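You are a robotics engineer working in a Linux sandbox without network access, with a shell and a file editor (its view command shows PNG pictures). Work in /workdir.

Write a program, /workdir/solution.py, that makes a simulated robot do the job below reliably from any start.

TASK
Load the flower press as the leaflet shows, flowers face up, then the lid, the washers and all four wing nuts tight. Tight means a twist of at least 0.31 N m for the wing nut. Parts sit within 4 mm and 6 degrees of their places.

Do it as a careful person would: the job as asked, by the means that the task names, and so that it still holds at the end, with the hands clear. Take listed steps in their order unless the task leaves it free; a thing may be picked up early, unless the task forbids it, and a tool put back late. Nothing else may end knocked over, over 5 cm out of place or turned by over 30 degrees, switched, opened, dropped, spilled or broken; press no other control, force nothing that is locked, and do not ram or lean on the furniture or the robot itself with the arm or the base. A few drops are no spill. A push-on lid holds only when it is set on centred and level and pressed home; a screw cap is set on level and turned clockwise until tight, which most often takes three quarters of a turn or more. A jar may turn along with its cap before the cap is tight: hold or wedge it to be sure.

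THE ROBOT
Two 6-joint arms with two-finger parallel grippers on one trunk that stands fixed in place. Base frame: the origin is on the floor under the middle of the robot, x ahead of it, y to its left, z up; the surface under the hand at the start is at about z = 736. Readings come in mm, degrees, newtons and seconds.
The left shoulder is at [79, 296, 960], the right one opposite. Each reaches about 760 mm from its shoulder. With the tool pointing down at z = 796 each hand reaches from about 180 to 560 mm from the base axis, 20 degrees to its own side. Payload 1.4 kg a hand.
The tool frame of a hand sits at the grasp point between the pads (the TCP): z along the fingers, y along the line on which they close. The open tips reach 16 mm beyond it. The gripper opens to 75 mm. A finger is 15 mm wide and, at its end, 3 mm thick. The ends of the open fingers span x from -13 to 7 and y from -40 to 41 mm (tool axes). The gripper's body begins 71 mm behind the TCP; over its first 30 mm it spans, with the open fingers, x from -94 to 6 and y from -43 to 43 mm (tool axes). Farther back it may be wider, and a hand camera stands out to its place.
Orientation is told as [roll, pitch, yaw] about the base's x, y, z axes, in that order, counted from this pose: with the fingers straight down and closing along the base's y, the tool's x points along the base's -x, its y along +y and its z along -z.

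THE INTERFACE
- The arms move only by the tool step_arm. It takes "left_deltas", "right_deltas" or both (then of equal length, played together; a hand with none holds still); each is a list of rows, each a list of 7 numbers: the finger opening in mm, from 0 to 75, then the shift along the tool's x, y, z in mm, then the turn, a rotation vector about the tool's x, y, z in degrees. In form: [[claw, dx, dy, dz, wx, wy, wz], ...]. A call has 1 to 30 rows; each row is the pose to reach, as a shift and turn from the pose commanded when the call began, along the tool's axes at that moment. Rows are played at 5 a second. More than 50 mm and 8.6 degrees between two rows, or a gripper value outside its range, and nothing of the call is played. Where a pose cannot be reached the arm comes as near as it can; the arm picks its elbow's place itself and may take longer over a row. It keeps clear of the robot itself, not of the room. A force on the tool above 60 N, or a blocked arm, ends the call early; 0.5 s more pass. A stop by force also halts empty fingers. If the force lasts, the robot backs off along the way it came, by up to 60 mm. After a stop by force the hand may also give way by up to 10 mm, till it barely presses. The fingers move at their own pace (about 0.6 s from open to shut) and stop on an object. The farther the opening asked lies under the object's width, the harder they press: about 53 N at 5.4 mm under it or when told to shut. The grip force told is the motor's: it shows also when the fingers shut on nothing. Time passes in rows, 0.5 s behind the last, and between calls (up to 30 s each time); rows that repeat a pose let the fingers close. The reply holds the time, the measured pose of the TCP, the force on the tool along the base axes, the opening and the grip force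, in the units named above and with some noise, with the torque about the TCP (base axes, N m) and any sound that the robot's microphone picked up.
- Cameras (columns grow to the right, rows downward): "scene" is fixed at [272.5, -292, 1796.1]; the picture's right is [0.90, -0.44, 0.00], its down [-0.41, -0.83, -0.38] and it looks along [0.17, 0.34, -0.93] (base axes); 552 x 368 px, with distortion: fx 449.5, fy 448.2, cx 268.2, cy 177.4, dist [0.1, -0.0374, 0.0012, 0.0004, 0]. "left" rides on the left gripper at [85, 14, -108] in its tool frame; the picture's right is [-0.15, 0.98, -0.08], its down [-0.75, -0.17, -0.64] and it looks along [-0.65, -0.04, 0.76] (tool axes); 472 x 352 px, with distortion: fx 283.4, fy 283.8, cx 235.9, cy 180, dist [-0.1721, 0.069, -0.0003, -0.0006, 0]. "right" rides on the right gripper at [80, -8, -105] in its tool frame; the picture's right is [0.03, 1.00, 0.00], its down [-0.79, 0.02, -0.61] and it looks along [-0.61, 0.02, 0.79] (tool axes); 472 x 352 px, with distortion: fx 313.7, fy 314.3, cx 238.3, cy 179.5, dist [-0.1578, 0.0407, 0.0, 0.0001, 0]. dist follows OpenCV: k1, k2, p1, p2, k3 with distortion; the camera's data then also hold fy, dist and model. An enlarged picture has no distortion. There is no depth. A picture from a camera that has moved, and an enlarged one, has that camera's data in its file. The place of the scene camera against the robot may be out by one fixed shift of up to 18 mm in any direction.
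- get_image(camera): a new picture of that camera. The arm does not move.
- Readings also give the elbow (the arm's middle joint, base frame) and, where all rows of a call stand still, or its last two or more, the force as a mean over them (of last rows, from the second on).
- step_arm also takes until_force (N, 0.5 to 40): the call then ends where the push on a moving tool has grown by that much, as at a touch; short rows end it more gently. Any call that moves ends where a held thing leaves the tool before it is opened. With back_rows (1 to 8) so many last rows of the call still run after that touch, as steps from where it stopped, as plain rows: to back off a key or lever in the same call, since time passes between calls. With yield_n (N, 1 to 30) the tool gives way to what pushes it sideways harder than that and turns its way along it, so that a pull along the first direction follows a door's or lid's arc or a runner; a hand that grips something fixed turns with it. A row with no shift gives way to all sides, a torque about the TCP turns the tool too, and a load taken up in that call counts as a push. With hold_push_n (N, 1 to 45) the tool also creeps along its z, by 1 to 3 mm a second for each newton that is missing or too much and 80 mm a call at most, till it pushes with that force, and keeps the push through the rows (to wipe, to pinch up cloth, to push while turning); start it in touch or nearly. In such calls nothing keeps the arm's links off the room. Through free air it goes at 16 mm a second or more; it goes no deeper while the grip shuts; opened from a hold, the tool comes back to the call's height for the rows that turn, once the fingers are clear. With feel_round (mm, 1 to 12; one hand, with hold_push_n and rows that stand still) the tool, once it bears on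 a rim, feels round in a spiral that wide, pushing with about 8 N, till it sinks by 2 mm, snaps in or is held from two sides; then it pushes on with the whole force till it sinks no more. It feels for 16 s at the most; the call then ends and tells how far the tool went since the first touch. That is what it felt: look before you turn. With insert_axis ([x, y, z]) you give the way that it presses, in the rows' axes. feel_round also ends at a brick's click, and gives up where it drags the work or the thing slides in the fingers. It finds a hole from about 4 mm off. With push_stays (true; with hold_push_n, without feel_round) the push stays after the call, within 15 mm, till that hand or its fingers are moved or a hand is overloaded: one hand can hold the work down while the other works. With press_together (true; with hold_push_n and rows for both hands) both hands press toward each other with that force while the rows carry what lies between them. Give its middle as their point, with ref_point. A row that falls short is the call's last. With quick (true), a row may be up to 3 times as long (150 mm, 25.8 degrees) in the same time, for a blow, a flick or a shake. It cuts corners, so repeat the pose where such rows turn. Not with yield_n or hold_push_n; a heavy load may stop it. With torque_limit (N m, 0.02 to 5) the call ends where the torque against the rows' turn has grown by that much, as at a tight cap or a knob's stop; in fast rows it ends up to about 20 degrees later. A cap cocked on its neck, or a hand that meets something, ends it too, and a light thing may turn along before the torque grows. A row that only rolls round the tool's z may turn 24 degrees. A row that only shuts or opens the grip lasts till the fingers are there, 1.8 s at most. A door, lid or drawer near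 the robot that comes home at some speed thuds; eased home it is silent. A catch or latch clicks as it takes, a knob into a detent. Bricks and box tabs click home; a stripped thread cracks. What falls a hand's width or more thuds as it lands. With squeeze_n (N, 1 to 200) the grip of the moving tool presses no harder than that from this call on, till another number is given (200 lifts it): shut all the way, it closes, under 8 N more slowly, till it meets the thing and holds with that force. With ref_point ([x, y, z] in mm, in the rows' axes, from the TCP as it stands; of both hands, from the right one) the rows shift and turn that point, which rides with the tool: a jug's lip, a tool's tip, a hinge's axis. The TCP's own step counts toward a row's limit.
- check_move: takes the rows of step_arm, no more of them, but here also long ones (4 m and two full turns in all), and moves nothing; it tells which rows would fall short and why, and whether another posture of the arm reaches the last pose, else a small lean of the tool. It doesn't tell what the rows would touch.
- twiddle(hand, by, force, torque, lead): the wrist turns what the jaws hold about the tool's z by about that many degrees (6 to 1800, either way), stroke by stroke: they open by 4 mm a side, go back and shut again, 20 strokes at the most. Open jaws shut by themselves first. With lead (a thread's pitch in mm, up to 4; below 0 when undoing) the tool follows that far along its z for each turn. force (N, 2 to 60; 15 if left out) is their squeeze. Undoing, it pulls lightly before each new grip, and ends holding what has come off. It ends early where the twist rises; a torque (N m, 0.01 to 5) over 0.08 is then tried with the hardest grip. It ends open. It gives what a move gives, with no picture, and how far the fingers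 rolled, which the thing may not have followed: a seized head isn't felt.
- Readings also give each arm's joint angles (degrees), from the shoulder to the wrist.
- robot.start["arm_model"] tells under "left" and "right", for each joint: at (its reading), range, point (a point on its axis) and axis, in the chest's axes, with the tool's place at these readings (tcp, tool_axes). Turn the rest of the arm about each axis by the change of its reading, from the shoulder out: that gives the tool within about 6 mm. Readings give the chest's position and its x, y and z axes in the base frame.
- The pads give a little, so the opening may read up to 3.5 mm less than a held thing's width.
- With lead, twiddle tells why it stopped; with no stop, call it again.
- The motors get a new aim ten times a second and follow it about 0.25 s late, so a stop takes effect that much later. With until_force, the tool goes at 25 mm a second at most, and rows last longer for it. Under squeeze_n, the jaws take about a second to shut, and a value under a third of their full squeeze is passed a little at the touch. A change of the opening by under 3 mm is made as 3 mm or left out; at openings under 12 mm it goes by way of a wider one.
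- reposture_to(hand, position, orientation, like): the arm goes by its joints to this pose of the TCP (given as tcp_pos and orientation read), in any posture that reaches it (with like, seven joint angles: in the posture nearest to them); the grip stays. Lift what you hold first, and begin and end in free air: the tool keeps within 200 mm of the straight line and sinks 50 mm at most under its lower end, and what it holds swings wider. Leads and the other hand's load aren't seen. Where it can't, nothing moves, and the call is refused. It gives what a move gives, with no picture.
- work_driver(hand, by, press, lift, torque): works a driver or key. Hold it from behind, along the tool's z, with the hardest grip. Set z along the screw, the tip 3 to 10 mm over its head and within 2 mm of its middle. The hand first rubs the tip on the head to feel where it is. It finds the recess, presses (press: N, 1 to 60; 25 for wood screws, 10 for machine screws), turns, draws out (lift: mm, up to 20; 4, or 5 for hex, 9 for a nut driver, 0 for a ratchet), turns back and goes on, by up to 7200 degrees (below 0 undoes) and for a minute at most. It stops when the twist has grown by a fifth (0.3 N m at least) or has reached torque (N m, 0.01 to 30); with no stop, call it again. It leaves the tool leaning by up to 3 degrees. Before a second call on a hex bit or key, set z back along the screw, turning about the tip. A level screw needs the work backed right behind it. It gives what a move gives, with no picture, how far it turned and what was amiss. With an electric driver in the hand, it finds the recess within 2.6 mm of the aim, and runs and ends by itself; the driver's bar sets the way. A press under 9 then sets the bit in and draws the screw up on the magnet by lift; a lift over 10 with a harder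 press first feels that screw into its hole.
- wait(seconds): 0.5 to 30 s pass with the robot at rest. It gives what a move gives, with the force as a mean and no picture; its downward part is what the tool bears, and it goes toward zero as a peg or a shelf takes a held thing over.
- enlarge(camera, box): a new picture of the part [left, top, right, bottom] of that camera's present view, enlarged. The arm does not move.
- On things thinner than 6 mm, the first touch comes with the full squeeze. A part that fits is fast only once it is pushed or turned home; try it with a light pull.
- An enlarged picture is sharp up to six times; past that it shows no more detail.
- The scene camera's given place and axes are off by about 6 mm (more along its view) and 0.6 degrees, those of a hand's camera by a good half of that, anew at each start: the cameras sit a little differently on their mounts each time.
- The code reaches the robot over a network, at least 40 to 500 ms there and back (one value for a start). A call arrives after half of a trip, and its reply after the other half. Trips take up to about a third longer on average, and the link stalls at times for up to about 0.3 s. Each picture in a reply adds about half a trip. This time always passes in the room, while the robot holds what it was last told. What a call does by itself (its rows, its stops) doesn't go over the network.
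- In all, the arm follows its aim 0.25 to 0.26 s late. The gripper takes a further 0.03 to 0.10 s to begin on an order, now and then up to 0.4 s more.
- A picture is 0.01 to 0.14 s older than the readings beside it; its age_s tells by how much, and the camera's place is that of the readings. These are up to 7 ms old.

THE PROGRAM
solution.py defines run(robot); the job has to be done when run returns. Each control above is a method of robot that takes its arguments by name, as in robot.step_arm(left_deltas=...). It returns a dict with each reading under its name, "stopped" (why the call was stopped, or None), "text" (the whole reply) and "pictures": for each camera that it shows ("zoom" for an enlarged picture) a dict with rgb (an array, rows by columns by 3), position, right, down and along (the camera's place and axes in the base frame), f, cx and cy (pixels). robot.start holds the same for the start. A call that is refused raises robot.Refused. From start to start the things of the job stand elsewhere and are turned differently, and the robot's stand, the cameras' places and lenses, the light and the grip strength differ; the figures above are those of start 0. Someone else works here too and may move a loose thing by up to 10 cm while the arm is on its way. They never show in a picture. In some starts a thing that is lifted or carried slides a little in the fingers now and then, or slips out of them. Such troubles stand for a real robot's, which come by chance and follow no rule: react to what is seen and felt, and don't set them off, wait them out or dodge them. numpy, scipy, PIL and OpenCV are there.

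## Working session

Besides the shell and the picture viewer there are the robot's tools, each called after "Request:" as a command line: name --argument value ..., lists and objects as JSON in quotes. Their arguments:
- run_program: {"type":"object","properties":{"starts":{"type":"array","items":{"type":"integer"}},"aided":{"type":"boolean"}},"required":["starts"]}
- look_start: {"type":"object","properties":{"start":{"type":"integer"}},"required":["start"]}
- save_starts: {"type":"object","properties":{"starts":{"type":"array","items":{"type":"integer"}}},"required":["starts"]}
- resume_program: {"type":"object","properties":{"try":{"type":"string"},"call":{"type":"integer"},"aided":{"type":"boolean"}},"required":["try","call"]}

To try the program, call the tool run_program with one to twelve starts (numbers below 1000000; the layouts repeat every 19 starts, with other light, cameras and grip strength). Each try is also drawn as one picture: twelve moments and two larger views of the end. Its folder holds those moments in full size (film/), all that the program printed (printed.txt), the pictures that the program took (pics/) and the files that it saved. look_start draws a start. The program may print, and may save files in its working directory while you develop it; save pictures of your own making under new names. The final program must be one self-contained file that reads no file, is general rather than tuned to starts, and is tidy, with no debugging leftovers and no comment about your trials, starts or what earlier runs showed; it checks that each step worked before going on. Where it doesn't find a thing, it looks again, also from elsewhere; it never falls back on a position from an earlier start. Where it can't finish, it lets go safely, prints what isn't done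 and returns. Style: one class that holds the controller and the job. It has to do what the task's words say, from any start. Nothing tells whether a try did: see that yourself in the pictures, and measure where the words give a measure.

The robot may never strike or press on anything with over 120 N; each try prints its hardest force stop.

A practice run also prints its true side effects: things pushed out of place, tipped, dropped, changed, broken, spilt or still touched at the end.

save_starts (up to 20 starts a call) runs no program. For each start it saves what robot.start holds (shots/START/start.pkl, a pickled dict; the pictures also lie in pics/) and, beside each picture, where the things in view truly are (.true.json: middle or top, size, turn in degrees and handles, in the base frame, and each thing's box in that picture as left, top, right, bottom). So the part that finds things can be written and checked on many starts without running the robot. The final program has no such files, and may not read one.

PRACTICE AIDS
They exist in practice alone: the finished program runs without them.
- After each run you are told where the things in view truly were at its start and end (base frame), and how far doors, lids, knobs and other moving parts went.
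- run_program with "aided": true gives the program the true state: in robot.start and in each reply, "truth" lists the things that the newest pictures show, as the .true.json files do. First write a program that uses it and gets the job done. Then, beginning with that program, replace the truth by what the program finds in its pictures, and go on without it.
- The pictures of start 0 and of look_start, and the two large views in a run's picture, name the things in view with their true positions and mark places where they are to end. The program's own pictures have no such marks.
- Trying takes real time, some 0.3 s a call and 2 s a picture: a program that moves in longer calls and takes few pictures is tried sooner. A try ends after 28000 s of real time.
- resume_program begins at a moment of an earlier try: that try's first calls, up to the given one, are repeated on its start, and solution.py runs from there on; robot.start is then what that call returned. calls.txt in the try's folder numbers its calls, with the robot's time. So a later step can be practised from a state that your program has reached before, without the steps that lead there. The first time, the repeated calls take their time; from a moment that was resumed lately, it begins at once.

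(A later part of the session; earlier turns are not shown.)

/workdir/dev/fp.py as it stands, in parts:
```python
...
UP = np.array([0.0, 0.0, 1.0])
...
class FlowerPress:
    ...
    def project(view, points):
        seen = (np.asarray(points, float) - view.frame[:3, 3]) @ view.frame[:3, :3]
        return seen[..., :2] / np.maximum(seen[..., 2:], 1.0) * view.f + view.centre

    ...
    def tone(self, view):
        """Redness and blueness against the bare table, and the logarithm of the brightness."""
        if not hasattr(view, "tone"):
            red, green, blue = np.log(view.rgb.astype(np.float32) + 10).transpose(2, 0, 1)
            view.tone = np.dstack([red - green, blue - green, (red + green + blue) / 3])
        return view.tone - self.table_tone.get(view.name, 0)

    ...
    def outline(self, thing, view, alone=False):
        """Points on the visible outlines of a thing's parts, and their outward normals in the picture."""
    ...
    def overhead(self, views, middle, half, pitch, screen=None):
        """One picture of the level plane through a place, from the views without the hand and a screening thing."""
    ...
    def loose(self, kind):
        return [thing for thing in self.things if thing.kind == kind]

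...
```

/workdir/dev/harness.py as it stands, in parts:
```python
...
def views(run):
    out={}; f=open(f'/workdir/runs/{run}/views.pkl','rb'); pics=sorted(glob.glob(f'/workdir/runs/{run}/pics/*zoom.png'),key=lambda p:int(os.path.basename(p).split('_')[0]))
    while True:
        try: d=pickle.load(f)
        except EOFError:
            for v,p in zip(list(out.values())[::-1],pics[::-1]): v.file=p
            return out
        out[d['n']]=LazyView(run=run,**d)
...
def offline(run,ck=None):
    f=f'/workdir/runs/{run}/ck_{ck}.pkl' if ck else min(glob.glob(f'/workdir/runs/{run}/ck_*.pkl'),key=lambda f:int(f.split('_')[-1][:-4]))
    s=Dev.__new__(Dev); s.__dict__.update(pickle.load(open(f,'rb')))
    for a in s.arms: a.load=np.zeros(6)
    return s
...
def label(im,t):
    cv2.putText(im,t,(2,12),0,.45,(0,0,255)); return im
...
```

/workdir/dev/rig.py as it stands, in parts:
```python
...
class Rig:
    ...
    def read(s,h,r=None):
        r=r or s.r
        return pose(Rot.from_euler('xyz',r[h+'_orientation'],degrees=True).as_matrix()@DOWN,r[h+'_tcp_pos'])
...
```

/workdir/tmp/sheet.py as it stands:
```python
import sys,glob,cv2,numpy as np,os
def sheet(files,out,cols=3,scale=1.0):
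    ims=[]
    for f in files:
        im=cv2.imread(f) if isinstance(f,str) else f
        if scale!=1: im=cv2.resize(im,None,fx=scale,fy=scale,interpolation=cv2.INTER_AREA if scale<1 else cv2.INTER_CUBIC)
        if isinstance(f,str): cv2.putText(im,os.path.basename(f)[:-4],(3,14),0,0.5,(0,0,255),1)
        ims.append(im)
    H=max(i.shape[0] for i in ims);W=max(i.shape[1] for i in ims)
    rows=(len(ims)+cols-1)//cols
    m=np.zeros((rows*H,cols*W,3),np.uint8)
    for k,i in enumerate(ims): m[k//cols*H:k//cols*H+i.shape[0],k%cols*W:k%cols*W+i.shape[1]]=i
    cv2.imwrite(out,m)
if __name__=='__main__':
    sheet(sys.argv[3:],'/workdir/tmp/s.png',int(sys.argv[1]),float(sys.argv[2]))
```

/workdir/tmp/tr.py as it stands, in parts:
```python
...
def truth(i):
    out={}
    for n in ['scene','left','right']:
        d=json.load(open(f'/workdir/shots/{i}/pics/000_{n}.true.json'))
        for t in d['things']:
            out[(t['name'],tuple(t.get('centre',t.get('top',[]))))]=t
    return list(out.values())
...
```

```bash
cd /workdir && awk '/CK run_down 1683/,0' runs/029_start0/log.txt | grep -E '^   turned|^      T|hub|CK|^   nut' | cut -c1-190 | head -150; ls runs/029_start0 | grep -v ck_
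```

```text
CK run_down 1683 t=2342 real=3681
   nut 0.89 [52.88 28.52 60.36] 116.5 press [344.75  -7.05 736.79] 98.6 1706
  hub 12.6 35 1710
   turned -10 [-1.65  0.3  -0.89 -0.16 -0.23 -0.94] 12.6 [-0.2   0.5   1.3   0.07  0.08  0.02] [302.25 -87.62]
      T [([345.0, -9.0, 800.0], -82.0), ([367.0, 46.0, 804.0], -125.0)] 0.0
   turned -55 [-1.9  -0.4  -0.4  -0.24  0.04 -0.73] 12.6 [-0.5  -1.4   0.8   0.04 -0.05  0.05] [302.25 -87.62]
      T [([346.0, -8.0, 800.0], -83.0), ([368.0, 47.0, 804.0], -126.0)] 0.0
   turned -100 [-2.23 -0.36 -0.51 -0.27  0.13 -1.14] 12.6 [ 0.6  -0.3  -0.5  -0.08 -0.21  0.06] [302.25 -87.62]
      T [([346.0, -8.0, 800.0], -83.0), ([369.0, 47.0, 804.0], -126.0)] 0.0
   turned -145 [-2.66 -1.62 -0.44 -0.32  0.09 -1.08] 12.6 [ 0.3  -0.4   0.   -0.18 -0.16  0.04] [302.25 -87.62]
      T [([347.0, -8.0, 800.0], -83.0), ([370.0, 47.0, 804.0], -126.0)] 0.0
   turned -164 [-1.63 -0.98 -0.1  -0.29  0.11 -0.98] 12.6 [-0.6   0.8   0.1  -0.15 -0.18  0.12] [302.25 -87.62]
      T [([346.0, -8.0, 800.0], -83.0), ([370.0, 47.0, 804.0], -126.0)] 0.0
   nut 0.87 [52.74 28.46 59.8 ] 101.2 press [346.22  -6.52 736.55] 96.7 1725
  hub 12.9 18 1729
   turned -22 [-0.74 -0.76 -0.38 -0.22 -0.01 -0.99] 12.9 [-2.9   1.9  -0.1   0.21  0.02  0.05] [302.25 -87.62]
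      T [([346.0, -8.0, 800.0], -83.0), ([370.0, 46.0, 804.0], -126.0)] -0.0
   turned -67 [-1.45 -0.54  0.1  -0.39  0.04 -0.89] 12.9 [ 0.8  -0.6  -0.2  -0.02 -0.11  0.08] [302.25 -87.62]
      T [([347.0, -7.0, 800.0], -84.0), ([371.0, 47.0, 804.0], -127.0)] -0.0
   turned -110 [-1.93 -1.01  0.12 -0.31  0.05 -1.35] 12.9 [ 0.4  -0.1  -1.8  -0.1  -0.19  0.07] [302.09 -87.66]
      T [([348.0, -7.0, 800.0], -84.0), ([372.0, 47.0, 804.0], -127.0)] -0.0
   turned -154 [-2.62 -0.96  0.17 -0.17  0.2  -1.74] 12.9 [-0.9  -0.2  -1.3  -0.22 -0.12  0.17] [302.04 -87.67]
      T [([349.0, -7.0, 800.0], -85.0), ([374.0, 47.0, 805.0], -128.0)] -0.0
   turned -164 [-3.69 -1.79  0.42 -0.33  0.32 -2.3 ] 12.9 [ 2.5  -1.1  -0.6  -0.36 -0.1   0.2 ] [302.   -87.58]
      T [([349.0, -6.0, 800.0], -86.0), ([376.0, 47.0, 805.0], -129.0)] -0.0
   nut 0.88 [53.05 28.26 59.27] 104.5 press [349.42  -5.03 736.4 ] 93.8 1744
  hub 12.9 18 1747
   turned -15 [-1.44  0.62 -0.48 -0.4  -0.05 -2.06] 12.9 [ 0.3  -0.8   0.3   0.32 -0.03  0.17] [301.77 -87.62]
      T [([350.0, -6.0, 800.0], -87.0), ([377.0, 47.0, 804.0], -130.0)] -0.0
   turned -51 [-2.3   0.18  0.   -0.12  0.3  -2.1 ] 12.9 [-0.7   0.1  -0.4   0.14 -0.19  0.21] [301.17 -87.65]
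      T [([350.0, -7.0, 800.0], -88.0), ([378.0, 46.0, 804.0], -131.0)] -0.0
   turned -84 [-2.87  0.26 -0.03  0.08  0.16 -1.83] 12.9 [ 1.4  -1.    1.1   0.03 -0.12  0.24] [301.22 -87.52]
      T [([351.0, -7.0, 800.0], -88.0), ([380.0, 45.0, 804.0], -131.0)] -0.09
   turned -114 [-4.34 -0.1  -0.07  0.25  0.28 -1.87] 12.9 [ 0.9  -0.1  -0.2  -0.05  0.08  0.27] [301.19 -87.47]
      T [([353.0, -8.0, 800.0], -90.0), ([382.0, 44.0, 805.0], -133.0)] -0.09
   turned -142 [-6.35  0.06  0.34  0.49  0.57 -2.66] 12.9 [ 3.1  -0.7   0.6  -0.06  0.16  0.42] [301.01 -87.41]
      T [([354.0, -9.0, 800.0], -91.0), ([385.0, 42.0, 805.0], -134.0)] -0.09
   turned -158 [-4.54  0.6   0.25  0.31  0.43 -2.93] 12.0 [ 4.9  -2.   -0.4   0.3   0.2   0.77] [298.7  -87.72]
      T [([353.0, -10.0, 800.0], -93.0), ([385.0, 41.0, 805.0], -135.0)] -0.3
   nut 0.87 [53.45 28.18 59.27] 135.8 press [352.67  -8.82 736.92] 87.8 1767
   nut 0.90 [53.07 28.34 59.17] 135.0 press [352.85  -8.52 736.73] 87.6 1771
CK tighten 1772 t=2474 real=4143
   nut 0.90 [ 52.09 -29.91  60.19] 135.6 press [339.27  -1.25 736.74] 100.5 1796
  hub 12.9 56 1799
   turned 11 [-1.2  -0.23 -0.62 -0.09 -0.06 -1.13] 12.9 [-1.6   1.   -0.2   0.16  0.09  0.08] [298.43 -82.65]
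      T [([340.0, -2.0, 800.0], -80.0), ([360.0, 54.0, 804.0], -167.0)] -0.0
   turned -32 [-2.49 -0.14 -0.41 -0.21  0.21 -0.8 ] 12.9 [-1.6   1.1  -0.5   0.08  0.03  0.07] [298.43 -82.65]
      T [([341.0, -2.0, 800.0], -80.0), ([361.0, 54.0, 804.0], 149.0)] -0.0
   turned -76 [-3.55  0.25  0.22 -0.19  0.19 -0.77] 12.9 [ 2.4  -1.7   0.1  -0.03 -0.22  0.04] [298.43 -82.65]
      T [([342.0, -1.0, 800.0], -81.0), ([363.0, 54.0, 804.0], 105.0)] -0.0
   turned -121 [-3.63  0.23  0.34 -0.07  0.29 -1.02] 12.9 [ 1.5  -1.5   0.1  -0.14 -0.15  0.04] [298.43 -82.65]
      T [([342.0, -1.0, 800.0], -81.0), ([364.0, 54.0, 804.0], 61.0)] -0.0
   turned -155 [-2.9   0.43  0.31 -0.09  0.28 -1.21] 12.9 [ 1.3 -1.2  0.4 -0.2 -0.1  0.1] [298.43 -82.65]
      T [([342.0, -1.0, 800.0], -82.0), ([364.0, 54.0, 804.0], 27.0)] -0.0
   nut 0.87 [ 52.02 -29.87  59.79] 107.5 press [342.42   0.26 736.81] 98.7 1814
  hub 12.9 26 1819
   turned -15 [-2.22 -0.2   0.24 -0.54  0.17 -1.17] 12.9 [-0.2   0.7   0.4   0.11 -0.14  0.09] [298.43 -82.65]
      T [([343.0, 0.0, 800.0], -83.0), ([367.0, 55.0, 804.0], -13.0)] -0.0
   turned -58 [-4.62 -0.59  0.75 -0.28  0.68 -1.51] 12.9 [ 0.2   0.6  -0.3   0.11 -0.08  0.1 ] [298.4 -82.6]
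      T [([344.0, 1.0, 800.0], -85.0), ([370.0, 55.0, 804.0], -55.0)] -0.0
   turned -99 [-7.31 -0.79  0.61  0.2   1.09 -1.66] 12.9 [ 1.4  -1.    0.    0.02 -0.04  0.18] [298.01 -82.34]
      T [([346.0, 2.0, 800.0], -87.0), ([373.0, 54.0, 804.0], -96.0)] -0.0
   turned -135 [-8.87 -0.53  0.33  0.45  1.18 -2.02] 12.9 [ 2.4  -0.4   1.2  -0.09 -0.01  0.19] [297.49 -82.4 ]
      T [([347.0, 1.0, 800.0], -88.0), ([375.0, 54.0, 804.0], -131.0)] -0.0
   turned -155 [-9.75  2.43 -0.47  0.58  1.69 -2.  ] 12.9 [ 2.4  -0.8  -0.1  -0.11 -0.02  0.25] [296.51 -82.72]
      T [([347.0, 0.0, 801.0], -90.0), ([376.0, 52.0, 805.0], -151.0)] -0.0
   nut 0.91 [ 52.24 -29.93  59.33] 117.7 press [348.66   1.38 736.23] 90.8 1835
   nut 0.91 [ 52.11 -30.08  59.23] 116.6 press [348.55   1.48 736.34] 90.9 1839
  hub 12.9 27 1842
   turned -2 [-1.82  0.42 -0.49 -0.18 -0.04 -1.68] 12.9 [ 0.8  -1.9  -0.5   0.35  0.03  0.31] [296.47 -73.61]
      T [([350.0, 0.0, 800.0], -90.0), ([380.0, 52.0, 803.0], -179.0)] -0.13
   turned -27 [-2.36  0.83 -0.59 -0.09  0.17 -1.95] 12.9 [ 0.8  -1.6   0.    0.18  0.02  0.35] [296.43 -73.58]
      T [([351.0, 0.0, 800.0], -91.0), ([381.0, 52.0, 803.0], 157.0)] -0.13
   turned -49 [-1.69  0.83  0.3   0.12  0.07 -1.5 ] 12.9 [ 4.1  -2.2   0.    0.08 -0.2   0.37] [296.72 -73.48]
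      T [([351.0, 0.0, 799.0], -91.0), ([381.0, 52.0, 803.0], 135.0)] -0.22999999999999998
   turned -69 [-2.52  1.02  0.23  0.19  0.12 -2.13] 12.9 [ 3.   -1.6   0.4  -0.02 -0.08  0.46] [296.71 -73.46]
      T [([351.0, 0.0, 799.0], -91.0), ([382.0, 51.0, 803.0], 121.0)] -0.22999999999999998
   turned -81 [-2.33  0.48 -0.01  0.26 -0.01 -2.48] 12.3 [ 6.3  -1.7   2.1  -0.13  0.3   0.66] [296.66 -73.48]
      T [([351.0, 0.0, 800.0], -92.0), ([382.0, 51.0, 803.0], 121.0)] -0.34
   nut 0.90 [ 51.93 -29.87  58.87] -147.1 press [351.25   0.84 735.9 ] 88.3 1860
   nut 0.90 [ 51.87 -29.94  58.93] -148.2 press [350.86   0.48 736.1 ] 88.1 1863
CK tighten 1864 t=2607 real=4603
   nut 0.91 [-51.73 -27.88  59.95] -154.8 press [338.23   5.59 735.97] 99.8 1892
  hub 13.2 125 1896
   turned 80 [ 1.15 -0.28  0.42  0.33 -0.3  -0.87] 13.2 [-2.8  -1.9  -0.3  -0.04  0.11  0.02] [380.78  88.15]
      T [([337.0, 4.0, 799.0], -80.0), ([374.0, -42.0, 804.0], -99.0)] 0.0
   turned 35 [ 1.18 -0.54  0.15 -0.07 -0.36 -0.67] 13.2 [ 0.6  -0.8   0.4   0.05  0.07  0.08] [380.78  88.15]
      T [([337.0, 4.0, 800.0], -80.0), ([374.0, -42.0, 804.0], -145.0)] 0.0
   turned -8 [-0.32 -2.33  1.   -0.31 -0.3  -0.78] 13.2 [ 2.7   0.7   0.6   0.25 -0.01  0.06] [380.78  88.15]
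      T [([339.0, 4.0, 799.0], -79.0), ([376.0, -41.0, 804.0], 172.0)] 0.0
   turned -53 [-0.59 -2.15  1.07 -0.5  -0.07 -0.86] 13.2 [ 1.    0.2  -0.9   0.18 -0.12  0.07] [380.78  88.15]
      T [([339.0, 3.0, 800.0], -79.0), ([376.0, -42.0, 804.0], 128.0)] 0.0
   turned -78 [-1.89 -1.78  1.06 -0.47  0.05 -0.74] 13.2 [ 2.5   0.9  -0.6   0.08 -0.15  0.06] [380.78  88.15]
      T [([339.0, 3.0, 800.0], -79.0), ([376.0, -42.0, 804.0], 102.0)] 0.0
   nut 0.93 [-51.77 -28.02  59.46] -178.8 press [338.64   5.88 735.92] 101.4 1912
  hub 13.2 103 1917
   turned 58 [15.28 -1.76  0.29  0.49 -3.1  -3.66] 13.2 [-5.7  -1.1  -0.4   0.05 -0.1   0.44] [390.93  86.14]
      T [([335.0, 14.0, 801.0], -95.0), ([359.0, -40.0, 804.0], 69.0)] -0.0
   turned 43 [11.08 -1.11  0.06  0.48 -2.18 -2.95] 12.6 [-8.1  -2.9  -1.2   0.11 -0.15  0.74] [392.75  85.38]
      T [([340.0, 13.0, 803.0], -95.0), ([364.0, -40.0, 804.0], 69.0)] -0.32
   nut 0.94 [-51.97 -28.23  59.48] -17.1 press [332.99  17.5  736.05] 86.3 1928
   nut 0.93 [-51.78 -28.21  59.35] -16.6 press [334.76  16.1  735.76] 85.9 1932
CK tighten 1933 t=2718 real=4866
   nut 0.91 [-51.54  30.02  59.95] -152.1 press [333.07   1.91 736.78] 99.1 1955
  hub 12.9 127 1957
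   turned 82 [ 0.4  -1.08  0.04 -0.03 -0.06 -0.91] 12.9 [ 0.5   0.5  -0.3   0.02  0.14  0.09] [379.94  85.11]
      T [([333.0, 0.0, 799.0], -81.0), ([312.0, -55.0, 804.0], -97.0)] -0.0
   turned 40 [ 0.49 -0.32  0.61 -0.02 -0.24 -0.73] 12.9 [-0.2  -0.3  -2.    0.14  0.08  0.03] [379.94  85.11]
      T [([333.0, -1.0, 799.0], -81.0), ([312.0, -55.0, 804.0], -139.0)] -0.0
   turned -5 [ 0.37 -0.85  0.52 -0.1  -0.28 -1.03] 12.9 [ 0.7  -0.4  -1.5   0.26 -0.02  0.05] [379.94  85.11]
      T [([333.0, 0.0, 800.0], -81.0), ([312.0, -55.0, 804.0], 176.0)] -0.0
   turned -50 [ 1.01 -0.65  0.38 -0.15 -0.27 -1.  ] 12.9 [ 0.5   0.2  -0.9   0.25 -0.12  0.08] [379.94  85.11]
      T [([332.0, 0.0, 800.0], -81.0), ([311.0, -55.0, 804.0], 131.0)] -0.0
   turned -72 [ 0.71 -0.5   0.44 -0.06 -0.38 -0.88] 12.9 [-0.6  -0.4   0.    0.14 -0.22  0.  ] [379.94  85.11]
      T [([332.0, 0.0, 800.0], -82.0), ([310.0, -54.0, 804.0], 110.0)] -0.0
   nut 0.91 [-51.41  29.98  59.47] -168.6 press [331.91   2.57 736.06] 98.1 1973
  hub 12.9 109 1975
   turned 64 [-0.34 -0.35 -0.1  -0.03 -0.31 -1.16] 12.9 [-0.4  -2.    0.    0.01  0.12  0.06] [379.86  84.83]
      T [([332.0, 0.0, 799.0], -82.0), ([310.0, -54.0, 804.0], 67.0)] -0.0
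   turned 20 [ 2.17 -1.54  0.06 -0.08 -0.66 -1.74] 12.9 [ 0.5  -0.1  -0.8   0.14 -0.07  0.16] [380.3   84.75]
      T [([333.0, 0.0, 800.0], -86.0), ([307.0, -53.0, 804.0], 23.0)] -0.0
   turned -17 [ 4.81 -2.81  0.23 -0.45 -0.72 -2.49] 12.9 [-0.7   0.6   0.    0.31 -0.17  0.2 ] [382.41  85.69]
      T [([332.0, 0.0, 800.0], -89.0), ([304.0, -51.0, 804.0], -13.0)] -0.0
   turned -51 [10.88 -3.37 -0.04 -0.76 -1.71 -3.  ] 12.9 [-2.5  -0.6   2.5   0.38 -0.35  0.09] [383.03  85.61]
      T [([329.0, -1.0, 800.0], -92.0), ([297.0, -50.0, 804.0], -44.0)] -0.0
   turned -72 [12.64 -3.27 -0.25 -0.62 -2.2  -3.9 ] 12.9 [-0.4   2.1   0.3   0.32 -0.16  0.28] [383.54  85.51]
      T [([328.0, -1.0, 800.0], -94.0), ([295.0, -50.0, 804.0], -64.0)] -0.0
   nut 0.91 [-51.4   30.02  59.18] -150.2 press [324.85   2.46 736.  ] 88.1 1991
   nut 0.91 [-51.59  29.85  59.21] -150.1 press [325.68   1.63 736.06] 87.9 1995
  hub 13.2 118 1999
   turned 91 [ 2.58 -1.23  0.27 -0.13 -0.58 -1.52] 13.2 [-3.2   0.   -1.4  -0.04  0.08  0.31] [383.24  75.14]
      T [([325.0, 1.0, 799.0], -96.0), ([291.0, -47.0, 803.0], -86.0)] -0.16000000000000003
   turned 66 [ 4.13 -2.18  0.34 -0.23 -0.76 -1.91] 13.2 [-2.1   1.2  -0.2  -0.01  0.1   0.34] [383.49  75.08]
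      T [([325.0, 1.0, 799.0], -97.0), ([290.0, -46.0, 803.0], -110.0)] -0.16000000000000003
   turned 43 [ 5.74 -3.66  0.1  -0.59 -0.97 -2.3 ] 13.2 [-3.9   0.4  -1.4   0.05  0.01  0.41] [384.21  74.93]
      T [([325.0, 2.0, 800.0], -98.0), ([289.0, -45.0, 804.0], -132.0)] -0.16000000000000003
   turned 27 [ 5.7  -4.36  0.47 -0.52 -1.2  -1.67] 13.2 [-2.5   2.2   0.5   0.11  0.01  0.43] [384.06  74.84]
      T [([325.0, 2.0, 800.0], -98.0), ([289.0, -44.0, 804.0], -149.0)] -0.29
   turned 11 [ 7.01 -5.47  0.55 -0.68 -1.42 -1.84] 12.9 [-1.3   3.1  -0.6   0.09  0.03  0.51] [383.95  74.76]
      T [([324.0, 2.0, 799.0], -98.0), ([288.0, -44.0, 803.0], -158.0)] -0.29
   turned 3 [ 4.04 -4.27  1.04 -0.77 -1.08 -1.4 ] 12.3 [-2.2   2.5  -0.5  -0.25  0.07  0.68] [383.7   74.81]
      T [([325.0, 1.0, 799.0], -97.0), ([290.0, -46.0, 803.0], -157.0)] -0.39
   nut 0.90 [-50.63  29.39  58.93] -60.9 press [324.36   4.88 736.26] 83.6 2019
   nut 0.91 [-51.21  29.65  59.03] -59.7 press [326.96   3.   736.29] 82.9 2022
CK tighten 2023 t=2845 real=5244
CK STEP fasten 2024 t=2846 real=5245
calls.txt
film
film.png
log.txt
pics
printed.txt
solution.py
views.pkl
```

```bash
cd /workdir && cat > tmp/a2.py <<'E'
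import sys; sys.path.insert(0,'/workdir/dev')
from harness import *
V=views('029_start0'); ns=sorted(V)
for n in [n for n in ns if n>1690]:
    v=V[n]; T=[t for t in v.truth if any(k in t['name'] for k in('nut','washer','lid','base')) and 'tray' not in t['name']]
    if len(T)>=8: print(n,' '.join('%s:%s/%s'%(t['name'][:3]+t['name'][-1],t['centre'][2],t['tilt']) for t in T))
print(V[ns[-2]].truth[:30])
E
python3 tmp/a2.py | cut -c1-3000 | tail -40; cat runs/029_start0/printed.txt | head
```

```text
1922 floe:776.0/5 flod:803.0/5 thir:799.0/5 thir:793.0/5 thir:794.0/5 thir:799.0/5 wint:804.0/5 wint:804.0/5 wint:810.0/5
1927 floe:772.0/0 flod:799.0/0 thir:793.0/0 thir:793.0/0 thir:793.0/0 thir:793.0/0 wint:804.0/0 wint:803.0/0 wint:804.0/0
1928 floe:772.0/0 flod:799.0/0 thir:793.0/0 thir:793.0/0 thir:793.0/0 thir:793.0/0 wint:804.0/0 wint:803.0/0 wint:804.0/0
1931 floe:772.0/0 flod:799.0/0 thir:793.0/0 thir:793.0/0 thir:793.0/0 thir:793.0/0 wint:804.0/0 wint:803.0/0 wint:804.0/0
1932 floe:772.0/0 flod:799.0/0 thir:793.0/0 thir:793.0/0 thir:793.0/0 thir:793.0/0 wint:804.0/0 wint:803.0/0 wint:804.0/0
1936 floe:772.0/0 flod:799.0/0 thir:793.0/0 thir:793.0/0 thir:793.0/0 thir:793.0/0 wint:804.0/0 wint:803.0/0 wint:804.0/0
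1938 floe:772.0/0 flod:799.0/0 thir:793.0/0 thir:793.0/0 thir:793.0/0 thir:793.0/0 wint:804.0/0 wint:803.0/0 wint:804.0/0
1940 floe:772.0/0 flod:799.0/0 thir:793.0/0 thir:793.0/0 thir:793.0/0 thir:793.0/0 wint:804.0/0 wint:803.0/0 wint:804.0/0
1943 floe:772.0/0 flod:799.0/0 thir:793.0/0 thir:793.0/0 thir:793.0/0 thir:793.0/0 wint:804.0/0 wint:803.0/0 wint:804.0/0
1948 floe:772.0/0 flod:799.0/0 thir:793.0/0 thir:793.0/0 thir:793.0/0 thir:793.0/0 wint:804.0/0 wint:803.0/0 wint:804.0/0
1950 floe:772.0/0 flod:799.0/0 thir:793.0/0 thir:793.0/0 thir:793.0/0 thir:793.0/0 wint:804.0/0 wint:803.0/0 wint:804.0/0
1954 floe:772.0/0 flod:799.0/0 thir:793.0/0 thir:793.0/0 thir:793.0/0 thir:793.0/0 wint:804.0/0 wint:803.0/0 wint:804.0/0
1955 floe:772.0/0 flod:799.0/0 thir:793.0/0 thir:793.0/0 thir:793.0/0 thir:793.0/0 wint:804.0/0 wint:803.0/0 wint:804.0/0
1959 floe:772.0/0 flod:799.0/0 thir:793.0/0 thir:793.0/0 thir:793.0/0 thir:793.0/0 wint:804.0/0 wint:803.0/0 wint:804.0/0
1961 floe:772.0/0 flod:799.0/0 thir:793.0/0 thir:793.0/0 thir:793.0/0 thir:793.0/0 wint:804.0/0 wint:803.0/0 wint:804.0/0
1963 floe:772.0/0 flod:800.0/0 thir:793.0/0 thir:793.0/0 thir:793.0/0 thir:793.0/0 wint:804.0/0 wint:803.0/0 wint:804.0/0
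1965 floe:773.0/0 flod:800.0/0 thir:794.0/0 thir:793.0/0 thir:793.0/0 thir:793.0/0 wint:804.0/0 wint:803.0/0 wint:804.0/0
1967 floe:773.0/0 flod:800.0/0 thir:794.0/0 thir:793.0/0 thir:793.0/0 thir:793.0/0 wint:804.0/0 wint:803.0/0 wint:804.0/0
1972 floe:772.0/0 flod:799.0/0 thir:793.0/0 thir:793.0/0 thir:793.0/0 thir:793.0/0 wint:804.0/0 wint:803.0/0 wint:804.0/0
1973 floe:772.0/0 flod:799.0/0 thir:793.0/0 thir:793.0/0 thir:793.0/0 thir:793.0/0 wint:804.0/0 wint:803.0/0 wint:804.0/0
1977 floe:772.0/0 flod:799.0/0 thir:793.0/0 thir:793.0/0 thir:793.0/0 thir:793.0/0 wint:804.0/0 wint:803.0/0 wint:804.0/0
1979 floe:773.0/0 flod:800.0/0 thir:793.0/0 thir:793.0/0 thir:793.0/0 thir:793.0/0 wint:804.0/0 wint:803.0/0 wint:804.0/0
1981 floe:773.0/0 flod:800.0/0 thir:793.0/0 thir:793.0/0 thir:793.0/0 thir:793.0/0 wint:804.0/0 wint:803.0/0 wint:804.0/0
1983 floe:773.0/1 flod:800.0/1 thir:794.0/1 thir:793.0/1 thir:793.0/1 thir:794.0/1 wint:804.0/1 wint:803.0/1 wint:804.0/1
1985 floe:773.0/1 flod:800.0/1 thir:794.0/1 thir:793.0/1 thir:793.0/1 thir:794.0/1 wint:804.0/1 wint:803.0/1 wint:804.0/1
1990 floe:772.0/0 flod:799.0/0 thir:793.0/0 thir:793.0/0 thir:793.0/0 thir:793.0/0 wint:804.0/0 wint:803.0/0 wint:803.0/0
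1991 floe:772.0/0 flod:799.0/0 thir:793.0/0 thir:793.0/0 thir:793.0/0 thir:793.0/0 wint:804.0/0 wint:803.0/0 wint:803.0/0
1994 floe:772.0/0 flod:799.0/0 thir:793.0/0 thir:793.0/0 thir:793.0/0 thir:793.0/0 wint:804.0/0 wint:803.0/0 wint:803.0/0
1995 floe:772.0/0 flod:799.0/0 thir:793.0/0 thir:793.0/0 thir:793.0/0 thir:793.0/0 wint:804.0/0 wint:803.0/0 wint:803.0/0
2002 floe:772.0/0 flod:799.0/0 thir:793.0/0 thir:793.0/0 thir:793.0/0 thir:793.0/0 wint:804.0/0 wint:803.0/0 wint:803.0/0
2004 floe:772.0/0 flod:799.0/0 thir:793.0/0 thir:793.0/0 thir:793.0/0 thir:793.0/0 wint:804.0/0 wint:803.0/0 wint:803.0/0
2006 floe:773.0/1 flod:800.0/0 thir:793.0/0 thir:793.0/0 thir:793.0/0 thir:793.0/1 wint:804.0/1 wint:803.0/1 wint:804.0/0
2009 floe:773.0/1 flod:800.0/1 thir:793.0/1 thir:793.0/1 thir:793.0/1 thir:793.0/1 wint:804.0/1 wint:803.0/1 wint:804.0/1
2011 floe:773.0/0 flod:799.0/0 thir:793.0/0 thir:793.0/0 thir:793.0/0 thir:793.0/0 wint:804.0/0 wint:803.0/0 wint:803.0/0
2014 floe:772.0/0 flod:799.0/0 thir:793.0/0 thir:793.0/0 thir:793.0/0 thir:793.0/0 wint:804.0/0 wint:803.0/0 wint:803.0/0
2018 floe:772.0/0 flod:799.0/0 thir:793.0/0 thir:793.0/0 thir:793.0/0 thir:793.0/0 wint:804.0/0 wint:803.0/0 wint:803.0/0
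2019 floe:772.0/0 flod:799.0/0 thir:793.0/0 thir:793.0/0 thir:793.0/0 thir:793.0/0 wint:804.0/0 wint:803.0/0 wint:803.0/0
2021 floe:772.0/0 flod:799.0/0 thir:793.0/0 thir:793.0/0 thir:793.0/0 thir:793.0/0 wint:804.0/0 wint:803.0/0 wint:803.0/0
2022 floe:772.0/0 flod:799.0/0 thir:793.0/0 thir:793.0/0 thir:793.0/0 thir:793.0/0 wint:804.0/0 wint:803.0/0 wint:803.0/0
[{'name': 'flower press base', 'centre': [326.0, 2.0, 772.0], 'size': [159.0, 95.0, 73.0], 'yaw': 82.0, 'tilt': 0, 'foot_top_z': [736.0, 809.0]}, {'name': 'spacer card', 'centre': [325.0, 0.0, 781.0], 'size': [119.0, 50.0, 4.0], 'yaw': 81.0, 'tilt': 0, 'foot_top_z': [779.0, 783.0]}, {'name': 'daisy blotter', 'centre': [326.0, 1.0, 761.0], 'size': [119.0, 50.0, 4.0], 'yaw': -98.0, 'tilt': 0, 'foot_top_z': [759.0, 763.0]}, {'name': 'spacer card', 'centre': [326.0, 1.0, 757.0], 'size': [119.0, 50.0, 4.0], 'yaw': -98.0, 'tilt': 0, 'foot_top_z': [755.0, 759.0]}, {'name': 'pansy blotter', 'centre': [326.0, 1.0, 769.0], 'size': [119.0, 50.0, 4.0], 'yaw': -99.0, 'tilt': 0, 'foot_top_z': [767.0, 771.0]}, {'name': 'spacer card', 'centre': [326.0, 1.0, 773.0], 'size': [119.0, 50.0, 4.0], 'yaw': -98.0, 'tilt': 0, 'foot_top_z': [771.0, 775.0]}, {'name': 'fern blotter', 'centre': [326.0, 1.0, 777.0], 'size': [119.0, 50.0, 4.0], 'yaw': -99.0, 'tilt': 0, 'foot_top_z': [775.0, 779.0]}, {'name': 'spacer card', 'centre': [325.0, 1.0, 765.0], 'size': [119.0, 50.0, 4.0], 'yaw': 81.0, 'tilt': 0, 'foot_top_z': [763.0, 767.0]}, {'name': 'flower press lid', 'centre': [325.0, 1.0, 799.0], 'size': [159.0, 95.0, 34.0], 'yaw': -97.0, 'tilt': 0, 'foot_top_z': [782.0, 816.0]}, {'name': 'thick washer', 'centre': [291.0, -46.0, 793.0], 'size': [18.0, 18.0, 3.0], 'yaw': 23.0, 'tilt': 0, 'foot_top_z': [791.0, 794.0]}, {'name': 'thick washer', 'centre':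 [361.0, 48.0, 793.0], 'size': [18.0, 18.0, 3.0], 'yaw': -13.0, 'tilt': 0, 'foot_top_z': [791.0, 794.0]}, {'name': 'thick washer', 'centre': [348.0, -54.0, 793.0], 'size': [18.0, 18.0, 3.0], 'yaw': -164.0, 'tilt': 0, 'foot_top_z': [791.0, 795.0]}, {'name': 'thick washer', 'centre': [304.0, 56.0, 793.0], 'size': [18.0, 18.0, 3.0], 'yaw': -2.0, 'tilt': 0, 'foot_top_z': [791.0, 794.0]}, {'name': 'wing nut', 'centre': [347.0, -53.0, 804.0], 'size': [32.0, 15.0, 18.0], 'yaw': 67.0, 'tilt': 0, 'foot_top_z': [795.0, 813.0]}, {'name': 'wing nut', 'centre': [361.0, 49.0, 803.0], 'size': [32.0, 15.0, 18.0], 'yaw': 117.0, 'tilt': 0, 'foot_top_z': [794.0, 812.0]}, {'name': 'wing nut', 'centre': [290.0, -46.0, 803.0], 'size': [32.0, 15.0, 18.0], 'yaw': -157.0, 'tilt': 0, 'foot_top_z': [794.0, 812.0]}]
```

```bash
cd /workdir && python3 tmp/ev.py 'CK lid' 'CK STEP close_press' 16 029_start0 029_start7 029_start9 029_start10 029_start11 029_start12 029_start13 029_start14 029_start16 029_start18
```

```text
== 029_start0 5
 s.76/.77 s.76/.80 s.75/.80 s.78/.80
 wash 527,-221,751 r(0,0,-4.5),270,0,0,0 c1.2 s.56/.84.. GRIP16.0 g-9.5 sup0.89 SITST CK washer 821
 wash 531,-163,751 r(0,0,-4.5),105,0,0,0 c1.2 s.55/.88.. GRIP16.0 g-8.6 sup0.88 SITST CK washer 859
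 wash 533,-104,751 r(0,0,-4.5),270,0,0,0 c2.3 s.54/.89.. GRIP16.8 g-8.0 sup0.85 SITST CK washer 896
 wash 535,-52,751 r(0,0,-4.5),270,0,0,0 c3.9 s.52/.86!. GRIP17.1 g-8.5 sup0.88 SITST CK washer 931 CK STEP close_press
== 029_start7 135
 s.71/.59 s.71/.63 s.72/.74 s.69/.59
 wash 537,-169,750 r(0,0,-4.5),285,0,0,0 c1.3 s.50/.92.. GRIP17.3 g-7.4 sup0.91 SITST CK washer 828
 wash 554,-220,750 r(0,0,-4.5),105,0,0,0 c1.2 s.55/.87.. GRIP17.5 g-8.4 sup0.90 SITST CK washer 867
 wash 572,-278,750 r(0,0,-4.5),105,0,0,0 c1.5 s.55/.88.. GRIP17.3 g-10.2 sup0.89 SITST CK washer 908
 wash 589,-327,740 r(0,0,-0.4),105,0,0,0 c8.1 s.46/.68... GRIP8.8 h.31 s.20/.30 s.61/.82
 wash 585,-363,740 r(0,0,-0.4),345,0,16,0 c11.3 s.52/.95!!!! s.67/.58 s.56/.50 s.14/.29 s.14/.28 s.13/.35 s.12/.21 s.53/.59
 wash 586,-357,740 None s.67/.58
 wash 585,-362,740 r(0,0,-0.4),0,0,16,0 c10.9 s.53/.95!!!! s.70/.58
 wash 586,-363,740 r(0,0,-0.4),15,0,16,0 c11.0 s.53/.94!!!! s.70/.59
 wash 586,-363,740 r(0,0,-0.4),0,0,24,0 c12.5 s.53/.94!!!! s.67/.58
 wash 599,-364,740 r(0,0,-0.4),15,0,24,0 c12.4 s.53/.94!!!! s.74/.59
 wash 601,-365,737 None s.75/.59
 wash 601,-364,737 None
 wash 581,-399,737 r(0,0,-0.4),240,0,0,0 c5.1
 wash 594,-404,737 r(0,0,-0.4),105,0,0,0 c7.6
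 wash 608,-404,737 r(0,0,-0.4),345,0,24,0 c9.4
== 029_start9 5
 s.70/.57 s.68/.52 s.15/.33 s.13/.53 s.13/.23 s.57/.53 s.47/.45 s.13/.24 s.12/.29 s.12/.23 s.67/.60 s.68/.78 s.73/.79 s.39/.39 s.15/.32 s.15/.34 s.14/.33 s.14/.30 s.13/.30 s.30/.48 s.18/.35 s.13/.28 s.40/.50 s.16/.33 s.14/.35 s.31
 wash 519,-130,760 r(0,0,-4.5),120,0,0,0 c1.3 s.53/.86.. GRIP15.4 g-10.5 sup0.87 SITST CK washer 872
 wash 530,-181,759 r(0,0,-4.5),105,0,0,0 c1.2 s.51/.88.. GRIP16.2 g-8.4 sup0.87 SITST CK washer 906
 wash 550,-282,759 r(0,0,-4.5),105,0,0,0 c1.3 s.52/.88.. GRIP15.4 g-9.4 sup0.88 SITST CK washer 946 s.71/.59
 wash 539,-234,759 r(0,0,-4.5),105,0,0,0 c1.1 s.53/.86.. GRIP16.1 g-10.9 sup0.88 SITST CK washer 1009 CK STEP close_press
== 029_start10 8
 s.68/.55 s.62/.55 s.15/.21 s.15/.29 s.14/.31 s.48/.54 s.46/.43 s.18/.55 s.18/.56 s.14/.31 s.13/.28 s.69/.58 s.68/.79 s.70/.59 s.26/.34 s.18/.47 s.17/.42 s.25/.33 s.15/.48 s.30/.28 s.13/.17 s.32/.28 s.27/.30 s.13/.18 s.24/.38 s.21
 wash 349,-20,801 l(0,0,-0.4),285,0,0,0 c7.7 s.20/.82 s.17/.00 s.17/.82
 wash 344,-10,801 l(0,0,-0.4),255,0,0,0 c7.0 s.21/.60 s.20/.76 s.20/.93
 wash 536,-145,759 r(0,0,-4.5),285,0,0,0 c1.3 s.52/.91.. GRIP16.4 g-8.5 sup0.86 SITST CK washer 907
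 wash 545,-197,760 r(0,0,-4.5),105,0,0,0 c1.2 s.51/.88.. GRIP16.8 g-9.5 sup0.89 SITST CK washer 943
 wash 555,-254,760 r(0,0,-4.5),105,0,0,0 c1.3 s.52/.89.. GRIP16.8 g-8.9 sup0.92 SITST CK washer 979
 wash 344,-10,801 l(0,0,-0.4),15,0,0,0 c7.0 s.20/.80 s.23/.00 s.22/.61 s.17/.53 s.16/.66 s.23/.59 s.23/.61 s.22/.59 s.19/.00 s.18/.23 s.18/.13 s.71/.59
 wash 565,-316,759 r(0,0,-4.5),90,0,0,0 c1.4 s.54/.86.. GRIP16.4 g-9.6 sup0.90 SITST CK washer 1051 CK STEP close_press
== 029_start11 9
 s.74/.55 s.70/.55 s.13/.56 s.55/.56 s.49/.43 s.16/.32 s.15/.31 s.14/.23 s.13/.27 s.76/.79 s.70/.56 s.70/.73 s.74/.77 s.28/.35 s.18/.29 s.17/.30 s.12/.32 s.18/.21 s.16/.23 s.13/.34 s.29/.37 s.16/.24 s.13/.33 s.12/.18 s.26/.38 s.13
 wash 318,-2,800 l(0,0,-0.4),45,0,0,0 c6.8 s.20/.65 s.18/.70 s.17/.00 s.16/.72 s.15/.00 s.14/.69 s.23/.62 s.20/.00 s.19/.40 s.19/.39 s.18/.00 s.18/.38 s.17/.19 s.16/.22 s.15/.66 s.15/.20 s.14/.17 s.12/.52
 wash 518,-167,762 r(0,0,-4.5),105,0,0,0 c1.1 s.53/.89. s.76/.78
 wash 523,-56,762 r(0,0,-4.5),285,0,0,0 c2.1 s.49/.86. s.71/.70
 wash 528,-3,762 l(0,0,-4.5),75,0,0,-7 c5.3 s.55/.85.!. GRIP16.0 g-10.1 sup0.87 SITST CK washer 1004
 wash 518,-167,762 r(0,0,-4.5),90,0,0,0 c1.2 s.49/.87.. GRIP15.6 g-7.8 sup0.86 SITST CK washer 1042
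 wash 522,-56,762 r(0,0,-4.5),270,0,0,0 c3.6 s.47/.88.. GRIP15.6 g-8.6 sup0.88 SITST CK washer 1095 s.74/.55 s.73/.55 s.14/.34 s.13/.56 s.13/.28 s.13/.24 s.56/.56 s.49/.44 s.16/.30 s.15/.31 s.15/.32 s.14/.32 s.26/.33 s.18/.33 s.16
 wash 319,-3,800 l(0,0,-0.4),30,0,0,0 c6.8 s.20/.00 s.19/.73 s.18/.00 s.17/.76 s.17/.76 s.17/.00 s.24/.49 s.19/.16 s.19/.40 s.19/.00 s.18/.49 s.16/.72 s.16/.21 s.16/.00 s.16/.27 s.15/.16 s.15/.21 s.13/.48 s.73/.73
 wash 523,-117,762 r(0,0,-4.5),270,0,0,0 c1.8 s.47/.88.. GRIP15.2 g-8.0 sup0.85 SITST CK washer 1314 CK STEP close_press
== 029_start12 5
 s.72/.63 s.71/.73 s.70/.77 s.68/.60
 wash 522,-60,754 r(0,0,-4.5),285,0,0,0 c1.9 s.53/.93.. GRIP17.1 g-8.3 sup0.89 SITST CK washer 838
 wash 527,-5,754 l(0,0,-4.5),75,0,0,-7 c6.3 s.51/.89.. GRIP17.1 g-10.1 sup0.89 SITST CK washer 876
 wash 528,-121,754 r(0,0,-4.5),105,0,0,0 c1.5 s.56/.90.. GRIP16.8 g-9.8 sup0.88 SITST CK washer 913
 wash 529,-186,754 r(0,0,-4.5),285,0,0,0 c2.1 s.54/.90.. GRIP17.1 g-9.2 sup0.85 SITST CK washer 960 CK STEP close_press
== 029_start13 8
 s.70/.68 s.71/.73 s.72/.70 s.70/.77
 wash 486,-252,754 r(0,0,-4.5),285,0,0,0 c1.4 s.51/.89.. GRIP15.0 g-9.2 sup0.84 SITST CK washer 945
 wash 489,-190,754 r(0,0,-4.5),75,0,0,0 c1.1 s.56/.86.. GRIP14.7 g-7.1 sup0.86 SITST CK washer 987
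 wash 492,-132,754 r(0,0,-4.5),90,0,0,0 c1.4 s.55/.85.. GRIP15.6 g0.6 g-7.5 sup0.89 SITST CK washer 1044
 wash 495,-76,754 r(0,0,-4.5),105,0,0,0 c1.3 s.54/.84.. GRIP15.4 g-5.4 sup0.42 SITSF sup0.40 SITSF sup0.60 SITST s.33/.45 s.28/.44 s.21/.70 s.18/.66 s.15/.32 s.12/.29 s.30/.39 s.16/.43 s.14/.38 s.14/.58 s.13/.36 s.13/.28 s.36/.43 
 wash 321,35,795 l(0,0,-0.4),255,0,0,0 c6.7 s.25/.65 s.22/.65 s.19/.78 s.20/.75 s.19/.00 s.19/.00 s.19/.75 s.18/.00 s.17/.77 s.20/.76
 wash 324,30,795 l(0,0,-0.4),270,0,0,0 c6.7 s.21/.65 s.18/.84.. GRIP0.0 s.20/.81
 wash 322,34,795 r(0,0,-0.4),90,0,0,0 c6.8 s.16/.72 s.16/.00 s.15/.74 s.15/.00 s.14/.67 s.22/.57 s.21/.00 s.18/.71 s.18/.00 s.19/.00 s.19/.55 s.18/.42 s.17/.34 s.17/.30 s.16/.15 s.31/.38 s.19/.24 s.17/.34 s.16/.33 s.19/.36 s.12/.3
== 029_start14 9
 s.68/.59 s.72/.82 s.70/.59 s.32/.40 s.29/.40 s.26/.41 s.45/.56 s.42/.58 s.39/.58 s.15/.40 s.15/.39 s.13/.40 s.12/.41 s.13/.41 s.12/.41 s.13/.41 s.12/.41 s.12/.41 s.13/.41 s.12/.41 s.29/.39 s.18/.40 s.16/.33 s.16/.41 s.16/.44 s.13
 wash 350,-33,797 r(0,0,-0.4),255,0,0,0 c7.0 s.15/.00 s.15/.00 s.15/.65 s.14/.00 s.14/.70 s.13/.67 s.18/.77 s.18/.57 s.17/.00 s.16/.83
 wash 356,-27,797 r(0,0,-0.4),225,0,0,0 c7.0 s.17/.74 s.16/.66 s.16/.67 s.15/.00 s.15/.00 s.14/.75 s.19/.69 s.19/.70 s.16/.52 s.16/.67 s.14/.74 s.14/.25 s.17/.33 s.16/.31 s.15/.32 s.14/.73 s.14/.68 s.13/.74
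 wash 578,-221,756 r(0,0,-4.5),105,0,0,0 c3.1 s.57/.85.. GRIP16.6 g-0.3 g-9.4 sup0.83 SITST CK washer 1708
 wash 596,-330,756 r(0,0,-4.5),105,0,0,-7 c4.6 s.58/.85!!. GRIP11.2 s.65/.51 s.45/.40 s.18/.32 s.12/.24 s.48/.45 s.39/.45 s.20/.25 s.16/.24 s.15/.29 s.15/.25
 wash 604,-382,756 r(0,0,-4.5),90,0,0,-7 c5.1 s.56/.85.. GRIP16.6 h.86 g-9.1 sup0.86 SITST CK washer 1803 s.71/.53 s.50/.47 s.21/.36 s.21/.56 s.19/.32 s.13/.22 s.54/.55 s.51/.48 s.25/.29 s.24/.31 s.63/.51 s.46/.44 s.20/.32 s.46/.6
 wash 354,-34,798 r(0,0,-0.4),195,0,0,0 c7.0 s.19/.67 s.17/.68 s.15/.74 s.15/.57 s.15/.00 s.12/.00 s.19/.67 s.19/.58 s.18/.42 s.18/.75 s.16/.00 s.15/.47 s.18/.30 s.16/.26 s.16/.25 s.16/.24 s.15/.65 s.13/.77
 wash 616,-328,746 r(0,0,-0.4),15,0,24,0 c12.5 s.38/.68 s.63/.53 s.45/.43 s.18/.49 s.48/.49 s.38/.40 s.21/.25 s.15/.28 s.12/.38 s.71/.53 s.52/.48 s.21/.34 s.21/.56 s.13/.22 s.13/.22 s.56/.56 s.53/.48 s.26/.28 s.26/.32 s.16/.32 s.1
 wash 616,-327,746 r(0,0,-0.4),0,0,24,0 c12.5 s.40/.68!!!! s.62/.53 s.43/.42 s.18/.47 s.13/.27 s.46/.48 s.38/.43 s.22/.24 s.18/.30 s.15/.26 CK fail 2193
== 029_start16 4
 s.71/.78 s.69/.78 s.71/.77 s.73/.77
 wash 524,-8,765 r(0,0,-4.5),285,0,0,7 c4.9 s.49/.90!!. GRIP15.6 g-8.8 sup0.90 SITST CK washer 965
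 wash 526,-64,765 r(0,0,-4.5),285,0,0,0 c2.7 s.49/.92.!!! s.71/.74
 wash 529,-120,765 r(0,0,-4.5),285,0,0,0 c1.8 s.48/.90.. GRIP15.6 h.55 h.69 h.69 h.69 h.69 h.69 h.74 h.82 g-4.0 h.83 h.81 [1106 step_arm] ["right hand out of reach, approached as far as the arm can: row 11 (row 1 [1108 step_arm] [
== 029_start18 5
 s.62/.47 s.59/.74 s.64/.51 s.61/.78 s.54/.44 s.53/.70 s.54/.45 s.53/.72
 wash 510,-136,764 r(0,0,-4.5),285,0,0,0 c2.5 s.47/.92.. GRIP16.3 g-6.9 sup0.83 SITST CK washer 861
 wash 510,-18,764 r(0,0,-4.5),285,0,0,0 c4.1 s.44/.92.!. GRIP15.3 g-7.8 sup0.90 SITST CK washer 903
 wash 513,-75,764 r(0,0,-4.5),90,0,0,-7 c4.4 s.45/.87.. GRIP16.2 g-5.4 sup0.85 SITST CK washer 944
 wash 513,-190,764 r(0,0,-4.5),105,0,0,0 c1.1 s.48/.90.. GRIP16.2 g-8.7 sup0.87 SITST CK washer 980 CK STEP close_press
```

```bash
cd /workdir && cat > tmp/a3.py <<'E'
import sys; sys.path.insert(0,'/workdir/dev'); sys.path.insert(0,'/workdir/tmp')
from harness import *
from sheet import sheet
import re
ims=[]
for k in (0,7,9,10,11,12,13,14,16,18):
    run=f'029_start{k}'; n=int(re.search(r'CK lid (\d+)',open(f'runs/{run}/log.txt').read())[1])
    s=offline(run,n); V=views(run); vs=[V[i] for i in sorted(V) if n<i<n+28 and V[i].f<400]
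    tray=min(s.loose('tray'),key=lambda t:t.frame[1,3])
    top=s.overhead(vs,tray.frame[:3,3]+UP*13.5,150,0.8)
    im=np.uint8(np.clip(128+top.tone[...,[2,2,2]]*100+top.tone[...,[1,1,0]]*[120,0,120],0,255)).copy()
    for p in s.project(top,s.outline(tray,top,True)[0]): cv2.circle(im,tuple(p.astype(int)),0,(0,255,0))
    ims.append(label(im,run))
sheet(ims,'tmp/s.png',4)
E
python3 tmp/a3.py
```

```text
(no output)
```

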